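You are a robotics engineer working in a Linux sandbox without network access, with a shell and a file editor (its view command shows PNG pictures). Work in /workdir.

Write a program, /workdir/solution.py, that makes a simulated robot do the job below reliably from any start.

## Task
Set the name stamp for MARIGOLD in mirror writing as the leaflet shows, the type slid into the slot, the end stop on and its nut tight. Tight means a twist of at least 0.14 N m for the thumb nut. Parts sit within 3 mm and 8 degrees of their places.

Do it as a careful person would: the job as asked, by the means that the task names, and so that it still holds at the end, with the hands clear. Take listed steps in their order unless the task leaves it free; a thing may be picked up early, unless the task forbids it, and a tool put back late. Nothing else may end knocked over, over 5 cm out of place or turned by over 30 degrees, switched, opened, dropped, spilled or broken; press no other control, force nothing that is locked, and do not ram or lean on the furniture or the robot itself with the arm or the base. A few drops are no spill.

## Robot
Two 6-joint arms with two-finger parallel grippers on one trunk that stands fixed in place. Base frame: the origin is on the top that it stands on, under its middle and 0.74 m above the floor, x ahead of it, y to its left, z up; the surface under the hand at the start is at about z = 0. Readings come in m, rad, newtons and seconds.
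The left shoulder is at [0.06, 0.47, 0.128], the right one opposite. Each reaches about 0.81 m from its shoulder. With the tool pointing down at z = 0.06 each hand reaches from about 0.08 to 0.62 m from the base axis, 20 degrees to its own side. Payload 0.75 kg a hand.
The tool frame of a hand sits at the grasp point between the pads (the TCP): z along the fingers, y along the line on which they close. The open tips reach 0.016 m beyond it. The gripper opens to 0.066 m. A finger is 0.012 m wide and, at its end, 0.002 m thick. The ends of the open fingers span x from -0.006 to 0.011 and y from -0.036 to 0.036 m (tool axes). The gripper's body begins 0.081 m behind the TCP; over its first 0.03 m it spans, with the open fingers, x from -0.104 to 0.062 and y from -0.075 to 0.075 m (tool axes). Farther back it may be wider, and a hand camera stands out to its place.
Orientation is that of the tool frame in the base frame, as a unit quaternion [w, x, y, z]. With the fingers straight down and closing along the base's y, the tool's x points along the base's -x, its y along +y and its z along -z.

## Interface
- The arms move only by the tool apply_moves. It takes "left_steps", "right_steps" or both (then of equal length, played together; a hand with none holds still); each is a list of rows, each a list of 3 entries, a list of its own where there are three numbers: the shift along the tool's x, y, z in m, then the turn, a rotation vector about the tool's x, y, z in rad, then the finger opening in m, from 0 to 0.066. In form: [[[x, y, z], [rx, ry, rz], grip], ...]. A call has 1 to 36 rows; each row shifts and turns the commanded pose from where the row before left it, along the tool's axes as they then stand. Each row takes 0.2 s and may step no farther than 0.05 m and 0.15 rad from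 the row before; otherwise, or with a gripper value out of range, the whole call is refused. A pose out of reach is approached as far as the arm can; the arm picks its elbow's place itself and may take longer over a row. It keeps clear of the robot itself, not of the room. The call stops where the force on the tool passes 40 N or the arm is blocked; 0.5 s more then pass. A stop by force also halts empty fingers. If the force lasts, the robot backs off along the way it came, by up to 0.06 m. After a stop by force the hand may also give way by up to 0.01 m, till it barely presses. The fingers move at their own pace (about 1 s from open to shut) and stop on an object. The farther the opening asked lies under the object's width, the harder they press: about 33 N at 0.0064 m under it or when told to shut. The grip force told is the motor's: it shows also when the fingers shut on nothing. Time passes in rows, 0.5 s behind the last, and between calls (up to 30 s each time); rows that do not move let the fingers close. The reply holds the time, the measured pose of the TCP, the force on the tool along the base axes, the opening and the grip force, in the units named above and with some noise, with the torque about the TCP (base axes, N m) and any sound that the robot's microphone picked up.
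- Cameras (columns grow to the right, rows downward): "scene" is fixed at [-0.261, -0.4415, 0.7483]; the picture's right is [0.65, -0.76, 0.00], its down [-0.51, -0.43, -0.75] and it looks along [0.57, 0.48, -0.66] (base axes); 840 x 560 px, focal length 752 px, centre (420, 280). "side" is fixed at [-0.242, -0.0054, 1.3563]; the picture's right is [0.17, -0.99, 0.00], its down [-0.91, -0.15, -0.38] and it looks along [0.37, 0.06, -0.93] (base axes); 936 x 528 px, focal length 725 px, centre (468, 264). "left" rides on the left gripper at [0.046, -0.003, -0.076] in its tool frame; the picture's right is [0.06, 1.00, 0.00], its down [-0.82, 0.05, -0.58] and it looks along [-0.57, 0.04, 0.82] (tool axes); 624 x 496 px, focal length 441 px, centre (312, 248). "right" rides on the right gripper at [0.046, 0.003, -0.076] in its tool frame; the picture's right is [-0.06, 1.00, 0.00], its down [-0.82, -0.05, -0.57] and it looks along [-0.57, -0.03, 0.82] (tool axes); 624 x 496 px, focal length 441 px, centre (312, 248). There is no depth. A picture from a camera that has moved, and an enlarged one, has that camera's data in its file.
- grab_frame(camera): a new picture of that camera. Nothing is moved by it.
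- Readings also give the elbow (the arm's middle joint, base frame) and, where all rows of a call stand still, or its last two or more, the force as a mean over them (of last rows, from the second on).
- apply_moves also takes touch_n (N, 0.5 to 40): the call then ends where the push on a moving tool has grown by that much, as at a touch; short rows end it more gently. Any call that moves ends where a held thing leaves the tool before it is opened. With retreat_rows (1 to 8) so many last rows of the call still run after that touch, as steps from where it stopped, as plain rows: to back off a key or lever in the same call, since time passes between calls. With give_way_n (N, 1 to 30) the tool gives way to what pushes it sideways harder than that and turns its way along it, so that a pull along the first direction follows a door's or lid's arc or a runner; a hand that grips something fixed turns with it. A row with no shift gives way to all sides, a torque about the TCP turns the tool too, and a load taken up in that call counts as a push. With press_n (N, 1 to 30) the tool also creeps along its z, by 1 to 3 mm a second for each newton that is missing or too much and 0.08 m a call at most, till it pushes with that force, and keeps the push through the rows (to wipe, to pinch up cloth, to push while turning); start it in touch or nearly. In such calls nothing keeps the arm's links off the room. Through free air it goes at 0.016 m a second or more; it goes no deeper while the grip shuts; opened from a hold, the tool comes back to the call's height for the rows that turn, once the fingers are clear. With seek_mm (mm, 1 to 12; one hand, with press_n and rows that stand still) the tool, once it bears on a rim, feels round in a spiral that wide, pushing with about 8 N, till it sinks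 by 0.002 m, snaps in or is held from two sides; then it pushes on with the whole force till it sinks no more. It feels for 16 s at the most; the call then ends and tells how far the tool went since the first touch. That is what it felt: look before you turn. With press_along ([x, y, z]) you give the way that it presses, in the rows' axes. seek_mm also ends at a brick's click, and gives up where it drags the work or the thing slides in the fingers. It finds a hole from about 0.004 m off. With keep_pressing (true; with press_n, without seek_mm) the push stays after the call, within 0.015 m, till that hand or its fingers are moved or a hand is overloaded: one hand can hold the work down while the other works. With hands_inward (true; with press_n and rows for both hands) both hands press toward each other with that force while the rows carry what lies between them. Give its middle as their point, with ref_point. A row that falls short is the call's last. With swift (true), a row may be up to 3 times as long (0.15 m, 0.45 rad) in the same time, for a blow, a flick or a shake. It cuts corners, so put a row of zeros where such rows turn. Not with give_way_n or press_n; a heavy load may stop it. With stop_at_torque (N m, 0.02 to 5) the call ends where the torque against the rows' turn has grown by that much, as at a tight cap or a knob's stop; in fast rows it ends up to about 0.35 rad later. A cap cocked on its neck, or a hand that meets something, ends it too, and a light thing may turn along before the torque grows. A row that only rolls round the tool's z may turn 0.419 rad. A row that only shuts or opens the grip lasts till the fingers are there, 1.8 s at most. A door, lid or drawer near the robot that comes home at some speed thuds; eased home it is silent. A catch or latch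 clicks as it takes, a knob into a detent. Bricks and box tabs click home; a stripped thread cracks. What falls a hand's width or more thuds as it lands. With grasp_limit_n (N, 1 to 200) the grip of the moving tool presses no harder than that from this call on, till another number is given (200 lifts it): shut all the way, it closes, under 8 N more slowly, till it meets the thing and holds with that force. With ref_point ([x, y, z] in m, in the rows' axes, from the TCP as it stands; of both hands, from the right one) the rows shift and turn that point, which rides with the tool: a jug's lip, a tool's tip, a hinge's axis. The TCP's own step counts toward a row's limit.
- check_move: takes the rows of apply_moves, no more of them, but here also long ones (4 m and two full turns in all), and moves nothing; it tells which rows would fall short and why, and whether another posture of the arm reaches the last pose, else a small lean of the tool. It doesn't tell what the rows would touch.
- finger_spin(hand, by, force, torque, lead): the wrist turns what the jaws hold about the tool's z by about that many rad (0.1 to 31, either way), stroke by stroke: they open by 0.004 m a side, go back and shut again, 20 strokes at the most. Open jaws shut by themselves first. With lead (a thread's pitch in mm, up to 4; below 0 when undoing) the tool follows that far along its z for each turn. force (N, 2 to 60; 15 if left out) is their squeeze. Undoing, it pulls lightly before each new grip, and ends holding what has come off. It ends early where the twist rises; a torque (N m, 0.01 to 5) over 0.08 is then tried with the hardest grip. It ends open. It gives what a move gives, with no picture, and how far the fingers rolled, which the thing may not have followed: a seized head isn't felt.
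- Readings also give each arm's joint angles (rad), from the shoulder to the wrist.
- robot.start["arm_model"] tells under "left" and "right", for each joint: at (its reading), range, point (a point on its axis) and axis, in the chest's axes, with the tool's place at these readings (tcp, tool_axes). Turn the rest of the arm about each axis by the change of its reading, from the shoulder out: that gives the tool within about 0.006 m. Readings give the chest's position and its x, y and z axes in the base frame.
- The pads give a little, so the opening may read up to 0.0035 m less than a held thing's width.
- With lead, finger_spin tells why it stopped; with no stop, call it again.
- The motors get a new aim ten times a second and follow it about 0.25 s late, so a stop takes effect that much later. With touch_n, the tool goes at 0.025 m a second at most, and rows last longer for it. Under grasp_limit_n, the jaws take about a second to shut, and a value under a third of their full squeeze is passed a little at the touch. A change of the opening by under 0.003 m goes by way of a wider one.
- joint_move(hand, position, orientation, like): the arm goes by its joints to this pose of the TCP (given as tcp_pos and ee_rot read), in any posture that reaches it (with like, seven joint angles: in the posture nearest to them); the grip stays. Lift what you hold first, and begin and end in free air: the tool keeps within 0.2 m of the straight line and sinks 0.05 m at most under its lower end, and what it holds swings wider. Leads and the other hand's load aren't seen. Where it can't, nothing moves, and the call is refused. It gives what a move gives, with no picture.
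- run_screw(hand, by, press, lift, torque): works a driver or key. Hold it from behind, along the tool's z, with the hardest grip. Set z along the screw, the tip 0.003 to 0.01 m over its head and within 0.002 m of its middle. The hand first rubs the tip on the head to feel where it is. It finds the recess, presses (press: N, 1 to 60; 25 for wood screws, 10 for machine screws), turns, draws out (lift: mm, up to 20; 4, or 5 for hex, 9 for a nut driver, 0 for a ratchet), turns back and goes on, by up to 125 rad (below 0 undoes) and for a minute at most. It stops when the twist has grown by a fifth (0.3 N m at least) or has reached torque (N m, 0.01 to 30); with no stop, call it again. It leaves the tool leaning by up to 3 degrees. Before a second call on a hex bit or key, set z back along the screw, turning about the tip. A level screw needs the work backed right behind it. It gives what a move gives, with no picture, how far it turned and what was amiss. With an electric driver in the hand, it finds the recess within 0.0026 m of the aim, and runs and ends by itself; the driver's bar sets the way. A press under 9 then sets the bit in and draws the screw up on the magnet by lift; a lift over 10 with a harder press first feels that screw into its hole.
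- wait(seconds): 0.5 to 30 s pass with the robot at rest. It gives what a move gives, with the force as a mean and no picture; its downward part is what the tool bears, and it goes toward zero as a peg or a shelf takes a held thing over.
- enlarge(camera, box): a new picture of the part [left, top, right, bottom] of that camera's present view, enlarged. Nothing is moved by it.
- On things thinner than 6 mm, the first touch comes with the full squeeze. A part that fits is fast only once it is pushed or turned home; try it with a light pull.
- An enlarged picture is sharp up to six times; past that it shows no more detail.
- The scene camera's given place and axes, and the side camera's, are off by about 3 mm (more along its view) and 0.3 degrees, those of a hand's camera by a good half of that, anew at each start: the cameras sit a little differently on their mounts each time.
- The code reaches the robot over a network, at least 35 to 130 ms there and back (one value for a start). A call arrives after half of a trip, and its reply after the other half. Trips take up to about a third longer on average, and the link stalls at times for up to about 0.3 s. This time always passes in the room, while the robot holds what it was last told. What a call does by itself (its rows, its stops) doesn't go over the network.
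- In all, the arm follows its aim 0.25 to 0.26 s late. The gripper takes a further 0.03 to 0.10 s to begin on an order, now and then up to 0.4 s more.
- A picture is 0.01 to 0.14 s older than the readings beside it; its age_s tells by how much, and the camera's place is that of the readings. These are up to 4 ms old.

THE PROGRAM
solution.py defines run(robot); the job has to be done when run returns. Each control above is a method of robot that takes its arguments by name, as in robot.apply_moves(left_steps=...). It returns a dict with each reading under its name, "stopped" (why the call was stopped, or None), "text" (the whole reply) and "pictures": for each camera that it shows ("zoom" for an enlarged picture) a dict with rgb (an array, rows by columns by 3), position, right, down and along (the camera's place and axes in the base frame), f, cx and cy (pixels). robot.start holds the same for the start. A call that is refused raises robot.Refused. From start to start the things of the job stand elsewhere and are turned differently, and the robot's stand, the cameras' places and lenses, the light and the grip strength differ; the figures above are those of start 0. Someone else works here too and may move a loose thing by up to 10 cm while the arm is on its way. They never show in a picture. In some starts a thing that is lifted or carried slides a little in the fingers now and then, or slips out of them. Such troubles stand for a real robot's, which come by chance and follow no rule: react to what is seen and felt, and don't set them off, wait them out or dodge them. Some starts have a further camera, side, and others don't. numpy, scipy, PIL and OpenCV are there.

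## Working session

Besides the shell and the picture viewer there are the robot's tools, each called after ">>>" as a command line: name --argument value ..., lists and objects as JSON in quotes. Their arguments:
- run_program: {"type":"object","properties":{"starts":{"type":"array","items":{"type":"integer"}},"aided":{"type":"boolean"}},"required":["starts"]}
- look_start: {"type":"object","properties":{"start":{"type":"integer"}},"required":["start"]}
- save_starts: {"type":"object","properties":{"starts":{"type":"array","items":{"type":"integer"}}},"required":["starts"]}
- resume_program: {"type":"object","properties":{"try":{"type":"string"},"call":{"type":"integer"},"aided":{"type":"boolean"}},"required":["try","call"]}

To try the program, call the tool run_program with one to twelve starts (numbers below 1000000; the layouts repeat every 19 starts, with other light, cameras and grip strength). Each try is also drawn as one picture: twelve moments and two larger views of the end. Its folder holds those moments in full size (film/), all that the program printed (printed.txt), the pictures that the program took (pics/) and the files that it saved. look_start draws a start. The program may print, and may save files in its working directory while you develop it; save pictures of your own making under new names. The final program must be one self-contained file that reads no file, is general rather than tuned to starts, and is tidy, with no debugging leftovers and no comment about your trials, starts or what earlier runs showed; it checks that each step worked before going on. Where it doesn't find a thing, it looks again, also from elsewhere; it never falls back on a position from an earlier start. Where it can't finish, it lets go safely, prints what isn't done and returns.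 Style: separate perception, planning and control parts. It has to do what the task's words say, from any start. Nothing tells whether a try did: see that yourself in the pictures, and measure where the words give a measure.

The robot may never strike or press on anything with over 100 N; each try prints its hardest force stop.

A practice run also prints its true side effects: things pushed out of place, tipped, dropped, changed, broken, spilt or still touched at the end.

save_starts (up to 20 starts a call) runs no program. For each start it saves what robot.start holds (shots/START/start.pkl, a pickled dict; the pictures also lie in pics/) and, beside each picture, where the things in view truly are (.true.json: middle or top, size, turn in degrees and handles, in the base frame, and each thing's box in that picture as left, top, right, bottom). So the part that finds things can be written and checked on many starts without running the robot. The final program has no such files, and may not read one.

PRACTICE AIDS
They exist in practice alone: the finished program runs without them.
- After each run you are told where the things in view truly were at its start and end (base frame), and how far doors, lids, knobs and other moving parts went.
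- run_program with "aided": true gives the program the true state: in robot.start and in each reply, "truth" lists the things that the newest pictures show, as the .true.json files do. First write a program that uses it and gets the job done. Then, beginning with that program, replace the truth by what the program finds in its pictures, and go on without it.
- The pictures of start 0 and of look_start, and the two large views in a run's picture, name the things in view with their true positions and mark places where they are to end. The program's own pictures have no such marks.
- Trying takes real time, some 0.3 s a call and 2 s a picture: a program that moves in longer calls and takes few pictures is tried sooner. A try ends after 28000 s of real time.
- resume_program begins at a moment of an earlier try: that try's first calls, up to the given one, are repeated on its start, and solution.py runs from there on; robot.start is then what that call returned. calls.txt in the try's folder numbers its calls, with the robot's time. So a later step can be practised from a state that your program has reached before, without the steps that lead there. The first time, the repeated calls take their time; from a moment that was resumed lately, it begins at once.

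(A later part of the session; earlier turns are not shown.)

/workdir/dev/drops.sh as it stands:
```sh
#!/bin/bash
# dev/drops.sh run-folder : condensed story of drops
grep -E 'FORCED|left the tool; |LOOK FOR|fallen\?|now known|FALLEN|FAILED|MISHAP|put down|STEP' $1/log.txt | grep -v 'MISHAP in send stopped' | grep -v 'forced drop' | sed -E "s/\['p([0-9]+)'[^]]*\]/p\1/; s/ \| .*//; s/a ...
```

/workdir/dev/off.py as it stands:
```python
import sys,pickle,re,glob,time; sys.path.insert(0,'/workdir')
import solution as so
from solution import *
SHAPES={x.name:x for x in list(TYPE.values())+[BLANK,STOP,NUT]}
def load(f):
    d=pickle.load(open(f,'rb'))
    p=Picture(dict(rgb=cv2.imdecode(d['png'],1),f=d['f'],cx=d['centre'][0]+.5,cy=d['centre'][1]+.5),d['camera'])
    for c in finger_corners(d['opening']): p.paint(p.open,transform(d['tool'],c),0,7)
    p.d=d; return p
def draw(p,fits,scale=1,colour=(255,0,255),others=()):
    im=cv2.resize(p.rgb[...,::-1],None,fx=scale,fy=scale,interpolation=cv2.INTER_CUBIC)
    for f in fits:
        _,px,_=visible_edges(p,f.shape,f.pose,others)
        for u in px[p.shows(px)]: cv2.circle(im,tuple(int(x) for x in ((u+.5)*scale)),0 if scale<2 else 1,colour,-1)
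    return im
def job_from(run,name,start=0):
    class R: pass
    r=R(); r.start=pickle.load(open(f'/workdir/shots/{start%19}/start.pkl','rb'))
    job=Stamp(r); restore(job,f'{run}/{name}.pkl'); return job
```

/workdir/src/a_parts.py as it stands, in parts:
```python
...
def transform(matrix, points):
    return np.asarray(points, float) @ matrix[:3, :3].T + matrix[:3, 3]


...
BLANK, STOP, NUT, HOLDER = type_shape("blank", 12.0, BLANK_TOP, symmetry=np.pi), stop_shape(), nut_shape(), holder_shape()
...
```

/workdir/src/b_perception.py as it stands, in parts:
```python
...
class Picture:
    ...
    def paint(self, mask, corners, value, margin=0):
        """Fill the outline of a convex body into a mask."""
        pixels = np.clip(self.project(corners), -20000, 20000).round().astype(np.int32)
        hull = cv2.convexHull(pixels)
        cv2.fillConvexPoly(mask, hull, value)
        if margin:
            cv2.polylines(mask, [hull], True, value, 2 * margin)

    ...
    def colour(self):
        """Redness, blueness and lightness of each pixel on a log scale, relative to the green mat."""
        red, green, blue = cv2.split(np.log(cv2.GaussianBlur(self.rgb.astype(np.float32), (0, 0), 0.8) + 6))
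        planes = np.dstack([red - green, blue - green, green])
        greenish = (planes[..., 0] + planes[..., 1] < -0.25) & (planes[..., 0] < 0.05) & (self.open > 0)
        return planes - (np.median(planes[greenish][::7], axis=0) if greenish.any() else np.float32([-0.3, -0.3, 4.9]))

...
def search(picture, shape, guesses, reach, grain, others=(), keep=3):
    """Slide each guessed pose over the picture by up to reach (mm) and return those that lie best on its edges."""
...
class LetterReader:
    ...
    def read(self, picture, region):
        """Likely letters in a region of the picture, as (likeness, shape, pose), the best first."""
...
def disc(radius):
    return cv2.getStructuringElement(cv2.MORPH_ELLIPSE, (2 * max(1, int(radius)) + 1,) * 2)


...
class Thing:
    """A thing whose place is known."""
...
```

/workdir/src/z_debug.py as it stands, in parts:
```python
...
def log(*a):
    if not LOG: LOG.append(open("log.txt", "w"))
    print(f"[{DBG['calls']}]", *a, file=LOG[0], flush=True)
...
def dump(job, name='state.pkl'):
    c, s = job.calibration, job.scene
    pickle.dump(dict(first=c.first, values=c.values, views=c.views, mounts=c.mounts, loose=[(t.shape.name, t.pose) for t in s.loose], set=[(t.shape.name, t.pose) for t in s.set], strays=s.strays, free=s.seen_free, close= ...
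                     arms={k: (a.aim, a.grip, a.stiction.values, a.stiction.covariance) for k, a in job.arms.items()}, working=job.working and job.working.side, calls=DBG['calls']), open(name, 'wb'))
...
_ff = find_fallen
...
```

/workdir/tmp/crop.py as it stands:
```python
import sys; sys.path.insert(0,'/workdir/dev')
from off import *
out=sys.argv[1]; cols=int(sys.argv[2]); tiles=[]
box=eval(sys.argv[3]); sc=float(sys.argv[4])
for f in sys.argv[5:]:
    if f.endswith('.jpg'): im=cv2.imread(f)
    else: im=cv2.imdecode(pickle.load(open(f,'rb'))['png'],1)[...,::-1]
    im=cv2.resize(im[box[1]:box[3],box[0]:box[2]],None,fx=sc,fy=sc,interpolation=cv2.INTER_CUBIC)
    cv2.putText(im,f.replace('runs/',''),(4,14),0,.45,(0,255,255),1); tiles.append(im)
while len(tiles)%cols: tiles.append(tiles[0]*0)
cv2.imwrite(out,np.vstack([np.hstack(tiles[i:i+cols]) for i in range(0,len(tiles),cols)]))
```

```bash
cd /workdir && python3 tmp/crop.py tmp/m.png 4 "(130,30,500,330)" 1.15 runs/018_start0/p22{7,8,9}.jpg runs/018_start0/p268.jpg runs/018_start17/p2{79,80,81,85}.jpg runs/018_start6/p0{36,37,54,56}.jpg; sed -n 1,60p runs/018_start6/log.txt | cut -c1-170 | awk '/FORCED/{f=1} f' | head -50; dev/drops.sh runs/018_start0 | tail -32 | cut -c1-150 | grep -v 'leaning True' | head -30
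```

```text
[79]   FORCED DROP blank [342.9 -53.3  46.7] holder frame [72.1  6.  46.7]
[83]   RECOVER
[86]   LOOK FOR blank [344.7 -52.9  79.8] 130
[88]   inspect right [305. -75.  10.] p037
[90]   inspect right [375.   0.  10.] p038
[92]   inspect right [245.   0.  10.] p039
[94]   inspect right [435. -60.  10.] p040
[96]   inspect right [ 485. -315.   10.] p041
[99]   inspect left [245. 355.  10.] p042
[101]   inspect left [465. 410.  10.] p043
[103]   inspect left [410.7 354.3  10.6] p044
[105]   inspect left [410.7 354.3  10.6] p045
[108]   inspect left [410.7 354.3  10.6] p046
[108]     fallen? blank ['p044', 'p045', 'p046'] at [410.7 354.3  10.6] leaning False 3s 0.77 [410.1 353.9  10.7] up [-0.  0.  1.] | 0.77 [410.1 353.9  10.7] up [ 0. -0. 
[108]   now known [(array([410.1, 353.9,  10.7]), array([-0.,  0.,  1.]))]
[108]   take blank at [410.3 354.1   0.2] -136 left tilt -15 x [-1.  0.]  open 42 cost 0.4 goal [0. 0.]
[110]       take p047 blank 0.87 1.00 [-0.   0.  -0.4] [-0.2  0.3  0.3]
[112]       grip p048 blank 0.90 1.00 [0.1 0.3 0.2] [-0.2  0.5  0.2]
[114]       grip p049 blank 0.89 1.00 [-0.3  0.   0.2] [-0.2  0.3  0.2]
[119]       load p051 0.69 0.53 [-0.3  0.1 -0. ] [-0.2 -0.  -0.2] 
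[126]       settle by lower_into from [ 2.   0.7 -4.1] [ 0.5  0.1 -0. ] n=5 to [ 0.3 -1.  -0.4] [0.1 0.3 0. ]
[127]       holder_in p053 holder 0.78 0.22 [ 0.2 -0.2 -0.1] [-0.1  0.2 -0.1]
[129]       holder_in p054 holder 0.79 0.21 [ 0.1 -0.3  0.7] [-0.2  0.3 -0.1]
[133]       holder_in p056 holder 0.80 0.21 [ 0.3 -0.3  0.8] [-0.2  0.2 -0.2]
[136]       holder_in p057 holder 0.79 0.22 [-0.  -0.3  0.6] [-0.1  0.3 -0.1]
[138]       holder_in p058 holder 0.78 0.21 [-0.2 -0.2  0.3] [-0.1  0.3 -0.1]
[145]       holder_in p061 holder 0.79 0.21 [0.2 0.2 0.3] [-0.   0.3 -0.1]
[147]       holder_in p062 holder 0.79 0.21 [ 0.1  0.1 -0.3] [-0.1  0.3 -0.1]
[151]       holder_in p064 holder 0.79 0.22 [ 0.2 -0.2  0.8] [-0.1  0.3 -0.2]
[156]       settle by lower_into from [ 2.  -0.6  0.7] [-0.1  0.5  0.5] n=5 to [ 0.1 -1.3  1.4] [-0.1  0.2 -0. ]
[157]       holder_in p065 holder 0.79 0.21 [ 0.3 -0.1 -0.2] [-0.1  0.3 -0. ]
[159]       holder_in p066 holder 0.78 0.21 [ 0.4  0.1 -0.2] [-0.   0.4 -0.1]
[160] MISHAP in lower_into the blank doesn't go down into the holder
[160]   RECOVER
[162]   put down [230. -40.   0.] -90
[169]   LOOK FOR blank [230.  -40.   10.5] 130
[171]   inspect left [210.   0.  10.] p069
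[173]   inspect left [295.  20.  10.] p070
[175]   inspect left [190.  75.  10.] p071
[178]   inspect right [ 290. -105.   10.] p072
[180]   inspect right [228.7 -40.4  10.5] p073
[182]   inspect right [228.7 -40.4  10.5] p074
[184]   inspect right [228.7 -40.4  10.5] p075
[184]     fallen? blank ['p073', 'p074', 'p075'] at [228.7 -40.4  10.5] leaning False 7s 0.81 [227.5 -40.   10.6] up [-0.  0.  1.] | 0.81 [227.5 -40.   10.6] up [ 0. -0. 
[184]   now known [(array([227.5, -40. ,  10.6]), array([-0.,  0.,  1.]))]
[184]   take blank at [227.6 -39.9   0.1] -90 left tilt 15 x [ 1. -0.]  open 42 cost 0.4 goal [0. 0.]
[188]       take p076 blank 0.76 1.00 [0.4 0.1 0.6] [-0. -0.  1.]
[190]       grip p077 blank 0.89 1.00 [ 0.5 -0.6  0.7] [-0.6  0.1 -1. ]
[192]       grip p078 blank 0.87 1.00 [-0.1  0.2 -0.6] [-0.1  0.1 -0. ]
[206]       settle by lower_into from [  0.2   4.5 -12.2] [1.4 0.6 0.1] n=5 to [  0.6   4.4 -12.4] [1.1 1.  0.3]
[758] fallen? end stop p283 at [447.2 268.5 10. ] leaning False 6s 0.61 [437.8 270.7 13.1] up [-0. -1. -0.]
[765] fallen? end stop p286 at [444.3 301.3 10. ] leaning False 6s 0.54 [437.7 304.3 13.4] up [0. 1. 0.1]
[772] fallen? end stop p289 at [ 482.8 -372.7 10. ] leaning False 6s 0.42 [ 497.4 -384.6 34.4] up [1. 0. 0.]
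[772] now known []
[772] LOOK FOR end stop [333.1 17.2 15.8] 700
[817] fallen? end stop p310 at [376.8 66.9 10. ] leaning False 8s 0.40 [371.8 90.2 30.6] up [ 0. -1. 0.1]
[824] fallen? end stop p313 at [371.9 103.8 10. ] leaning False 9s 0.39 [370.5 117.9 30.7] up [-0. -1. 0.1]
[830] fallen? end stop p316 at [333.1 17.2 30. ] leaning False 9s 0.49 [340.9 29.2 48. ] up [-0.3 0. -1. ]
[836] fallen? end stop p319 at [445.2 124.5 10. ] leaning False 12s 0.57 [433.7 150. 13.3] up [-0. 1. -0.]
[842] fallen? end stop p322 at [333.3 72.2 30. ] leaning False 10s 0.56 [341.9 79.9 47.9] up [-0.3 -0. -1. ]
[849] fallen? end stop p325 at [332.8 -37.8 30. ] leaning False 9s 0.49 [359.5 -62.3 28.8] up [-0.3 0. -1. ]
[856] fallen? end stop p328 at [465.9 115.9 10. ] leaning False 8s 0.53 [484.6 125.1 13.4] up [ 0. -1. 0.]
[863] fallen? end stop p331 at [433.8 201.3 10. ] leaning False 8s 0.66 [434. 189.2 13.9] up [-0. -1. 0.1]
[870] fallen? end stop p334 at [333.5 127.2 30. ] leaning False 8s 0.48 [346.8 111.2 47.8] up [-0.3 -0. -1. ]
[877] fallen? end stop p337 at [332.6 -92.8 30. ] leaning False 7s 0.51 [358.2 -75. 28.8] up [-0.3 0. -1. ]
[885] fallen? end stop p340 at [123.4 74.1 10. ] leaning False 8s 0.69 [116.8 83. 13.4] up [ 0. 1. -0.]
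[892] fallen? end stop p343 at [436.9 233.3 10. ] leaning False 9s 0.48 [436.1 241.3 13.1] up [0. 1. 0.]
[899] fallen? end stop p346 at [97.1 86. 10. ] leaning False 8s 0.69 [116.9 83.3 13. ] up [-0. 1. -0.]
[906] fallen? end stop p349 at [432.7 257.1 10. ] leaning False 8s 0.69 [434.4 270.5 13.8] up [-0. -1. 0.1]
[913] fallen? end stop p352 at [444.3 301.3 10. ] leaning False 7s 0.54 [463.7 300.7 3.7] up [-0.3 0. -1. ]
[920] fallen? end stop p355 at [ 482.8 -372.7 10. ] leaning False 6s 0.40 [ 495.7 -387.7 34.2] up [ 1. 0. -0.]
[920] now known []
```

View /workdir/tmp/m.png

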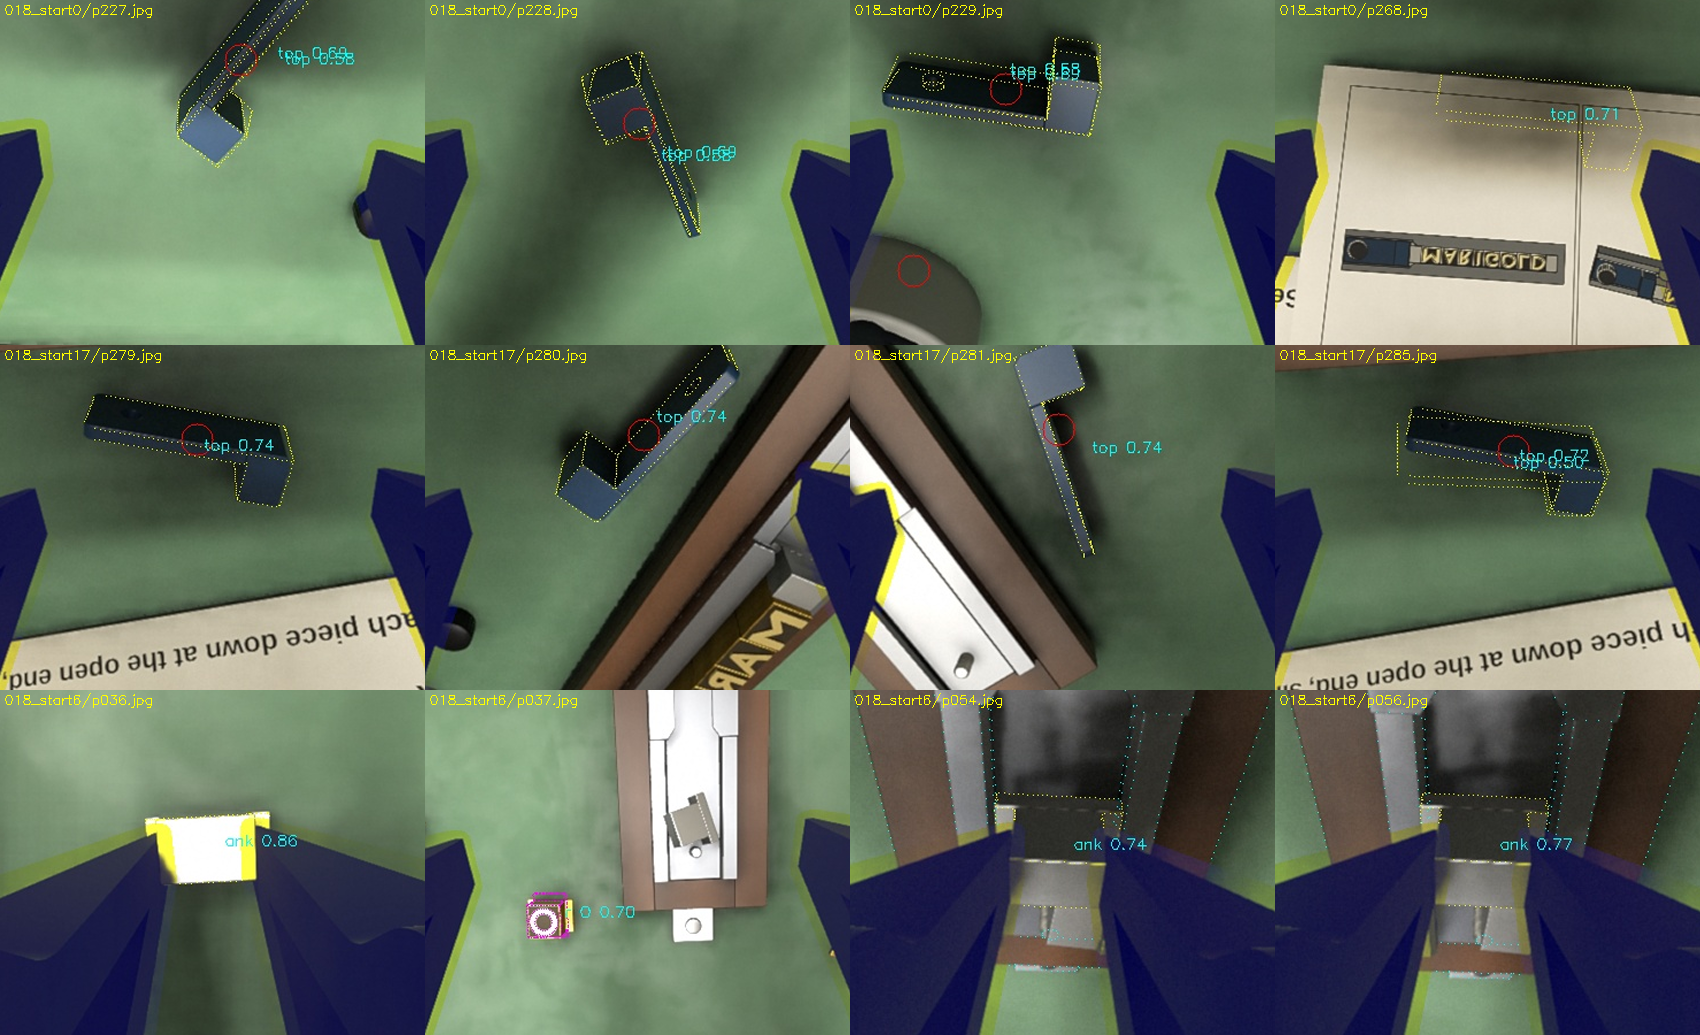

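```bash
cd /workdir && cat > tmp/a4.py <<'E'
import sys; sys.path.insert(0,'/workdir/dev')
from off import *
np.set_printoptions(precision=2,suppress=True,linewidth=200)
out=[]
for f in sorted(glob.glob('runs/018_start*/*.fallen')):
    run=f.rsplit('/',1)[0]; d=pickle.load(open(f,'rb'))
    m=re.search(r"fallen\? (.*?) \['%s'.*?leaning False \d+s ([\d.]+) \[(.*?)\]"%d['tags'][0],open(run+'/log.txt').read())
    if not m: continue
    out.append((f,m[1],float(m[2]),np.array(m[3].split(),float)))
print(len(out))
import collections
seen=collections.Counter()
res=[]
for f,name,merit,mid in out:
    if merit<0.55: continue
    run=f.rsplit('/',1)[0]; key=(run,name,tuple((mid//15).astype(int))); seen[key]+=1
    if seen[key]>1: continue
    d=pickle.load(open(f,'rb')); ps=[load(f'{run}/{t}.pkl') for t in d['tags']]
    for p,c in zip(ps,d['cameras']): p.camera=c
    known=[Thing(dict(SHAPES,holder=HOLDER)[n],p) for n,p in d['known']]
    r=so._ff(ps,SHAPES[name],d['spot'],22 if d['reach']<30 else 48,known,known[:d['n']],False)
    res.append((f,name,r))
    pickle.dump(res,open('tmp/fallen_res.pkl','wb'))
    print(f,name,round(r[0][0],2),transform(r[0][1],SHAPES[name].middle),flush=True)
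E
timeout 570 python3 tmp/a4.py | tail -3; python3 tmp/crop.py tmp/m.png 6 "(230,60,400,230)" 1.7 runs/018_start3/p21{7,8,9}.pkl runs/018_start3/p23{0,1,2}.pkl runs/018_start7/p2{28,29,30,40,41,42}.pkl runs/018_start1/p27{6,7,8}.pkl runs/018_start13/p21{3,4,5}.pkl
```

```text
runs/018_start7/p228.fallen thumb nut 0.65 [282.71 -84.52  31.35]
runs/018_start7/p234.fallen thumb nut 0.63 [425.53 -60.32   9.51]
runs/018_start7/p237.fallen thumb nut 0.61 [425.33 -33.4    9.52]
```

View /workdir/tmp/m.png

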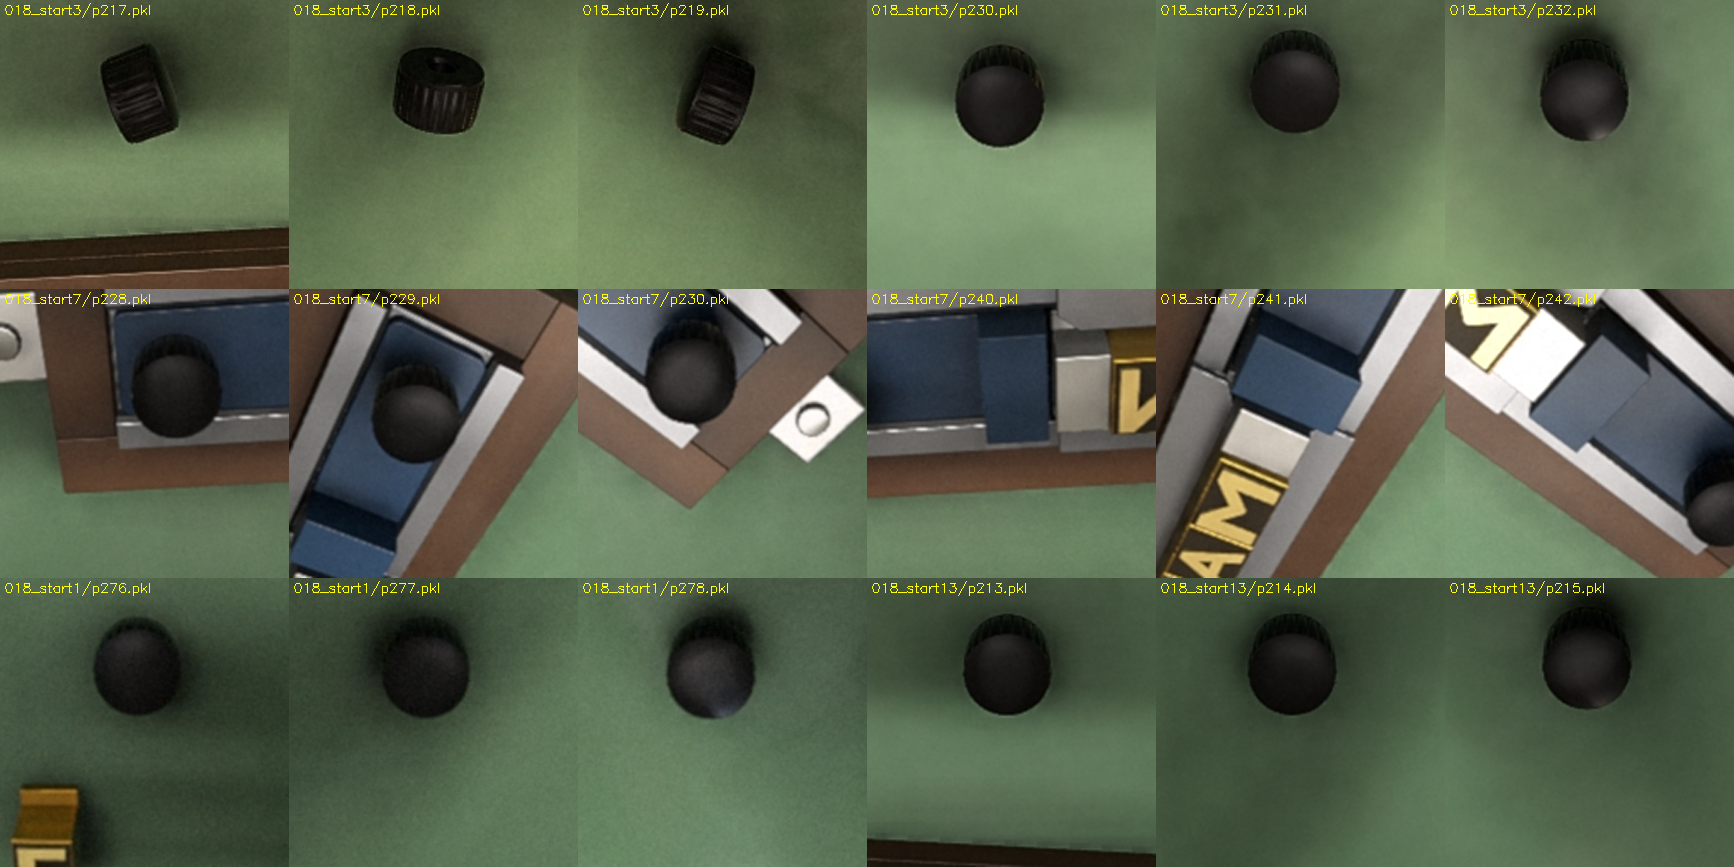

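```bash
cd /workdir && cat > tmp/a5.py <<'E'
import sys; sys.path.insert(0,'/workdir/dev')
from off import *
np.set_printoptions(precision=2,suppress=True,linewidth=200)
for f,name,r in pickle.load(open('tmp/fallen_res.pkl','rb')):
    run=f.rsplit('/',1)[0]; d=pickle.load(open(f,'rb')); ps=[load(f'{run}/{t}.pkl') for t in d['tags']]
    for p,c in zip(ps,d['cameras']): p.camera=c
    sh=SHAPES[name]; m,place=r[0]; px=[]
    for p in ps:
        mask=np.zeros_like(p.open)
        for c in transform(place,sh.corners).reshape(-1,8,3): p.paint(mask,c,1)
        mask=cv2.erode(mask,disc(2))*p.open
        px.append(np.c_[p.colour[mask>0],p.mat[mask>0],p.brass[mask>0]])
    red,blue,light,mat,brass=np.vstack(px).T
    print(f[9:-7],name[-5:],f'{m:.2f}',transform(place,sh.middle).round(),place[2,:3].round(1),f'mat {mat.mean():.2f} brass {brass.mean():.2f} blue {(blue>red+.05).mean():.2f} dark {(light<-.5).mean():.2f} grey {(abs(blue-red)<.3).mean():.2f} med {np.median(red):.2f} {np.median(blue):.2f} {np.median(light):.1f}')
E
python3 tmp/a5.py | sort -k2,2 -k3,4 -s | cut -c1-170
```

```text
start17/p303  stop 0.55 [340.  21.  48.] [-0.3 -0.  -1. ] mat 0.01 brass 0.49 blue 0.00 dark 0.44 grey 0.43 med 0.34 -0.02 -0.4
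start0/p322  stop 0.56 [342.  80.  48.] [-0.3 -0.  -1. ] mat 0.06 brass 0.39 blue 0.00 dark 0.46 grey 0.55 med 0.31 0.02 -0.4
start0/p256  stop 0.56 [344.  64.  48.] [-0.3 -0.  -1. ] mat 0.09 brass 0.34 blue 0.00 dark 0.43 grey 0.60 med 0.29 0.04 -0.4
start17/p372  stop 0.56 [377. -35.  31.] [0.  1.  0.1] mat 0.39 brass 0.23 blue 0.08 dark 0.74 grey 0.65 med 0.11 0.03 -0.7
start17/p288  stop 0.56 [398. -55.  13.] [-0. -1.  0.] mat 0.40 brass 0.02 blue 0.56 dark 0.83 grey 0.54 med 0.02 0.22 -0.7
start17/p306  stop 0.57 [348.  67.  49.] [-0.3  0.  -1. ] mat 0.06 brass 0.43 blue 0.00 dark 0.47 grey 0.50 med 0.33 0.01 -0.4
start0/p319  stop 0.57 [434. 150.  13.] [-0.  1. -0.] mat 0.07 brass 0.00 blue 0.00 dark 0.08 grey 1.00 med 0.28 0.12 0.1
start0/p283  stop 0.61 [438. 271.  13.] [-0. -1. -0.] mat 0.00 brass 0.00 blue 0.00 dark 0.03 grey 1.00 med 0.26 0.11 0.3
start0/p280  stop 0.62 [434. 228.  14.] [-0.   1.   0.1] mat 0.10 brass 0.00 blue 0.00 dark 0.04 grey 1.00 med 0.24 0.12 0.4
start17/p300  stop 0.66 [417. -46.  13.] [-0. -1.  0.] mat 0.04 brass 0.00 blue 0.97 dark 0.79 grey 0.13 med -0.12 0.38 -1.1
start0/p227  stop 0.69 [117.  84.  13.] [ 0.  1. -0.] mat 0.01 brass 0.00 blue 1.00 dark 0.82 grey 0.25 med -0.04 0.35 -1.0
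start0/p349  stop 0.69 [434. 271.  14.] [-0.  -1.   0.1] mat 0.07 brass 0.00 blue 0.00 dark 0.06 grey 1.00 med 0.24 0.10 0.2
start0/p268  stop 0.71 [435. 191.  14.] [-0. -1.  0.] mat 0.01 brass 0.00 blue 0.00 dark 0.03 grey 1.00 med 0.26 0.12 0.2
start17/p279  stop 0.74 [416. -45.  13.] [-0. -1. -0.] mat 0.01 brass 0.00 blue 1.00 dark 0.69 grey 0.28 med -0.05 0.37 -0.8
start10/p242  stop 0.84 [197. -82.   4.] [-0.3  0.  -1. ] mat 0.01 brass 0.00 blue 0.99 dark 0.72 grey 0.29 med -0.10 0.51 -0.9
start7/p196  stop 0.86 [ 209. -103.    4.] [-0.2  0.  -1. ] mat 0.00 brass 0.00 blue 0.99 dark 0.73 grey 0.26 med -0.07 0.50 -0.7
start13/p191  stop 0.87 [283. 271.   9.] [0. 0. 1.] mat 0.01 brass 0.00 blue 0.99 dark 0.80 grey 0.25 med -0.01 0.48 -0.8
start7/p209  stop 0.88 [158.  12.   9.] [-0.  0.  1.] mat 0.01 brass 0.00 blue 0.99 dark 0.70 grey 0.26 med -0.01 0.48 -0.7
start1/p256  stop 0.89 [142. -23.   9.] [-0.  0.  1.] mat 0.02 brass 0.00 blue 0.99 dark 0.55 grey 0.19 med 0.04 0.45 -0.5
start10/p255  stop 0.90 [212.  46.   9.] [-0.  0.  1.] mat 0.02 brass 0.00 blue 0.99 dark 0.58 grey 0.34 med 0.06 0.43 -0.6
start3/p187  stop 0.90 [239. 126.   9.] [0. 0. 1.] mat 0.01 brass 0.00 blue 1.00 dark 0.78 grey 0.22 med -0.02 0.47 -0.7
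start7/p237 b nut 0.61 [425. -33.  10.] [-1. -0.  0.] mat 0.01 brass 0.00 blue 0.00 dark 0.04 grey 1.00 med 0.25 0.13 0.3
start7/p234 b nut 0.63 [426. -60.  10.] [-1. -0.  0.] mat 0.00 brass 0.00 blue 0.00 dark 0.04 grey 1.00 med 0.25 0.13 0.4
start7/p228 b nut 0.65 [283. -85.  31.] [-0. -0. -1.] mat 0.00 brass 0.00 blue 0.19 dark 1.00 grey 0.92 med 0.24 0.25 -1.4
start3/p217 b nut 0.76 [253.  -1.   9.] [-1.  0. -0.] mat 0.02 brass 0.00 blue 0.07 dark 1.00 grey 1.00 med 0.22 0.15 -1.8
start1/p276 b nut 0.85 [301. 354.   6.] [0. 0. 1.] mat 0.02 brass 0.00 blue 0.14 dark 1.00 grey 1.00 med 0.23 0.24 -1.3
start10/p274 b nut 0.89 [394. -92.   6.] [ 0. -0.  1.] mat 0.00 brass 0.00 blue 0.00 dark 0.99 grey 0.99 med 0.25 0.24 -1.4
start13/p213 b nut 0.90 [235.  31.   6.] [0. 0. 1.] mat 0.00 brass 0.00 blue 0.00 dark 1.00 grey 1.00 med 0.25 0.22 -1.5
start3/p230 b nut 0.90 [190.   2.   6.] [-0.  0.  1.] mat 0.01 brass 0.00 blue 0.20 dark 1.00 grey 1.00 med 0.22 0.24 -1.5
start1/p048 blank 0.59 [309. -11.  36.] [0. 0. 1.] mat 0.00 brass 0.06 blue 0.16 dark 0.25 grey 0.90 med 0.24 0.22 0.1
start10/p191 blank 0.75 [396. -40.  11.] [ 0.   1.  -0.2] mat 0.37 brass 0.00 blue 0.00 dark 0.33 grey 1.00 med 0.22 0.19 0.1
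start6/p044 blank 0.77 [410. 354.  11.] [-0.  0.  1.] mat 0.20 brass 0.00 blue 0.00 dark 0.15 grey 1.00 med 0.21 0.18 0.1
start10/p204 blank 0.78 [191.   3.  11.] [ 0.   1.  -0.2] mat 0.40 brass 0.00 blue 0.00 dark 0.52 grey 1.00 med 0.24 0.14 -0.6
start13/p157 blank 0.79 [371. -96.   6.] [-1.  0. -0.] mat 0.15 brass 0.00 blue 0.00 dark 0.14 grey 1.00 med 0.24 0.23 0.4
start17/p045 blank 0.80 [218. -30.   6.] [-1.  0. -0.] mat 0.15 brass 0.00 blue 0.00 dark 0.18 grey 1.00 med 0.24 0.22 0.3
start6/p443 blank 0.81 [222. -47.  11.] [-0. -0.  1.] mat 0.21 brass 0.00 blue 0.01 dark 0.23 grey 1.00 med 0.21 0.20 0.3
start6/p073 blank 0.81 [228. -40.  11.] [-0.  0.  1.] mat 0.21 brass 0.00 blue 0.00 dark 0.23 grey 1.00 med 0.21 0.20 0.2
start13/p170 blank 0.84 [193.   1.  11.] [0. 0. 1.] mat 0.23 brass 0.00 blue 0.00 dark 0.24 grey 1.00 med 0.23 0.20 0.1
start10/p216 blank 0.86 [172. -60.  11.] [ 0. -0.  1.] mat 0.23 brass 0.00 blue 0.00 dark 0.25 grey 1.00 med 0.24 0.21 0.2
start17/p058 blank 0.87 [191.   3.  11.] [-0. -0.  1.] mat 0.23 brass 0.00 blue 0.00 dark 0.27 grey 1.00 med 0.24 0.20 0.0
start1/p072 blank 0.88 [ 212. -100.   11.] [ 0. -0.  1.] mat 0.21 brass 0.00 blue 0.05 dark 0.25 grey 1.00 med 0.23 0.20 0.3
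start0/p205 blank 0.90 [ 229. -199.   11.] [ 0. -0.  1.] mat 0.23 brass 0.00 blue 0.00 dark 0.29 grey 1.00 med 0.22 0.20 0.2
start13/p116 ter A 0.82 [205. -29.  11.] [-0.  -1.  -0.2] mat 0.00 brass 0.99 blue 0.00 dark 0.31 grey 0.00 med 0.39 -0.67 -0.3
start1/p210 ter A 0.83 [345.  28.  12.] [-0.  0.  1.] mat 0.00 brass 0.72 blue 0.00 dark 0.50 grey 0.22 med 0.37 -0.22 -0.5
start13/p128 ter A 0.94 [167. -62.  12.] [-0.  0.  1.] mat 0.00 brass 0.68 blue 0.00 dark 0.56 grey 0.26 med 0.33 -0.24 -0.6
start0/p051 ter D 0.81 [216. -66.   8.] [-1.  0. -0.] mat 0.00 brass 0.99 blue 0.00 dark 0.27 grey 0.00 med 0.37 -0.62 0.0
start3/p054 ter D 0.85 [ 161. -155.    9.] [-1.  0. -0.] mat 0.00 brass 0.99 blue 0.00 dark 0.27 grey 0.01 med 0.33 -0.65 0.2
start3/p067 ter D 0.91 [172.   2.  12.] [-0.  0.  1.] mat 0.02 brass 0.72 blue 0.00 dark 0.49 grey 0.23 med 0.33 -0.31 -0.5
start0/p063 ter D 0.94 [152. -17.  12.] [ 0. -0.  1.] mat 0.00 brass 0.79 blue 0.00 dark 0.57 grey 0.13 med 0.33 -0.39 -0.7
start17/p179 ter I 0.78 [406. -51.   5.] [ 1.  0. -0.] mat 0.00 brass 0.99 blue 0.00 dark 0.16 grey 0.01 med 0.43 -0.64 0.3
start17/p171 ter I 0.80 [406.   8.   6.] [ 1. -0. -0.] mat 0.00 brass 0.80 blue 0.00 dark 0.09 grey 0.15 med 0.40 -0.61 0.5
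start1/p167 ter I 0.87 [ 194. -143.    5.] [-1. -0. -0.] mat 0.00 brass 0.99 blue 0.00 dark 0.15 grey 0.00 med 0.40 -0.63 0.2
start10/p106 ter I 0.91 [303. -97.  30.] [ 0. -0.  1.] mat 0.00 brass 0.68 blue 0.00 dark 0.53 grey 0.21 med 0.36 -0.31 -0.6
start10/p119 ter I 0.91 [189.  41.  12.] [-0.  0.  1.] mat 0.00 brass 0.77 blue 0.00 dark 0.64 grey 0.13 med 0.34 -0.42 -0.8
start17/p192 ter I 0.92 [194.   5.  12.] [ 0. -0.  1.] mat 0.00 brass 0.84 blue 0.00 dark 0.68 grey 0.12 med 0.35 -0.43 -0.9
start1/p180 ter I 0.94 [187.  -1.  12.] [ 0. -0.  1.] mat 0.00 brass 0.78 blue 0.00 dark 0.68 grey 0.15 med 0.34 -0.44 -0.9
start0/p087 ter L 0.79 [275.  79.   7.] [-1. -0. -0.] mat 0.00 brass 0.76 blue 0.00 dark 0.24 grey 0.19 med 0.47 -0.68 -0.1
start1/p106 ter L 0.86 [202. -24.  11.] [ 0.  -1.  -0.2] mat 0.00 brass 0.98 blue 0.00 dark 0.37 grey 0.01 med 0.42 -0.69 -0.3
start17/p087 ter L 0.88 [266. -13.  12.] [ 0. -0.  1.] mat 0.00 brass 0.76 blue 0.00 dark 0.62 grey 0.18 med 0.34 -0.40 -0.7
start3/p086 ter L 0.88 [292.  62.  12.] [-0. -0.  1.] mat 0.00 brass 0.75 blue 0.00 dark 0.62 grey 0.23 med 0.37 -0.39 -0.7
start0/p100 ter L 0.90 [191.  60.  12.] [ 0. -0.  1.] mat 0.00 brass 0.70 blue 0.00 dark 0.57 grey 0.24 med 0.32 -0.29 -0.6
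start1/p118 ter L 0.93 [207. -99.  12.] [0. 0. 1.] mat 0.00 brass 0.77 blue 0.00 dark 0.65 grey 0.18 med 0.34 -0.33 -0.8
start17/p233 ter M 0.83 [273. -85.  11.] [-0.  -1.  -0.2] mat 0.00 brass 0.99 blue 0.00 dark 0.53 grey 0.00 med 0.37 -0.70 -0.6
start0/p172 ter M 0.90 [261. 162.  12.] [ 0. -0.  1.] mat 0.00 brass 0.78 blue 0.00 dark 0.50 grey 0.17 med 0.37 -0.36 -0.5
start10/p170 ter M 0.90 [193. 285.  12.] [0. 0. 1.] mat 0.00 brass 0.67 blue 0.00 dark 0.42 grey 0.24 med 0.34 -0.21 -0.2
start17/p245 ter M 0.92 [171. -61.  12.] [-0.  0.  1.] mat 0.00 brass 0.87 blue 0.00 dark 0.55 grey 0.09 med 0.36 -0.35 -0.7
start17/p109 ter O 0.66 [ 350. -162.   12.] [ 0.   1.  -0.2] mat 0.00 brass 0.92 blue 0.00 dark 0.45 grey 0.03 med 0.40 -0.68 -0.3
start7/p078 ter O 0.80 [193. -60.  10.] [-1.  0. -0.] mat 0.00 brass 0.99 blue 0.00 dark 0.25 grey 0.01 med 0.35 -0.64 0.0
start17/p134 ter O 0.91 [134.  15.  12.] [0. 0. 1.] mat 0.00 brass 0.81 blue 0.00 dark 0.56 grey 0.12 med 0.36 -0.31 -0.6
start7/p090 ter O 0.91 [131. -62.  12.] [-0.  0.  1.] mat 0.00 brass 0.87 blue 0.00 dark 0.59 grey 0.09 med 0.37 -0.34 -0.6
start1/p138 ter O 0.92 [225. -29.  12.] [ 0. -0.  1.] mat 0.01 brass 0.79 blue 0.00 dark 0.54 grey 0.15 med 0.35 -0.26 -0.7
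start10/p072 ter O 0.93 [ 196. -158.   12.] [-0. -0.  1.] mat 0.00 brass 0.69 blue 0.00 dark 0.52 grey 0.21 med 0.33 -0.30 -0.6
start7/p134 ter R 0.81 [193. -69.  11.] [ 0.  -1.  -0.2] mat 0.00 brass 1.00 blue 0.00 dark 0.38 grey 0.00 med 0.31 -0.65 -0.4
start7/p146 ter R 0.91 [169.  81.  12.] [-0.  0.  1.] mat 0.00 brass 0.80 blue 0.00 dark 0.60 grey 0.10 med 0.37 -0.33 -0.7
```

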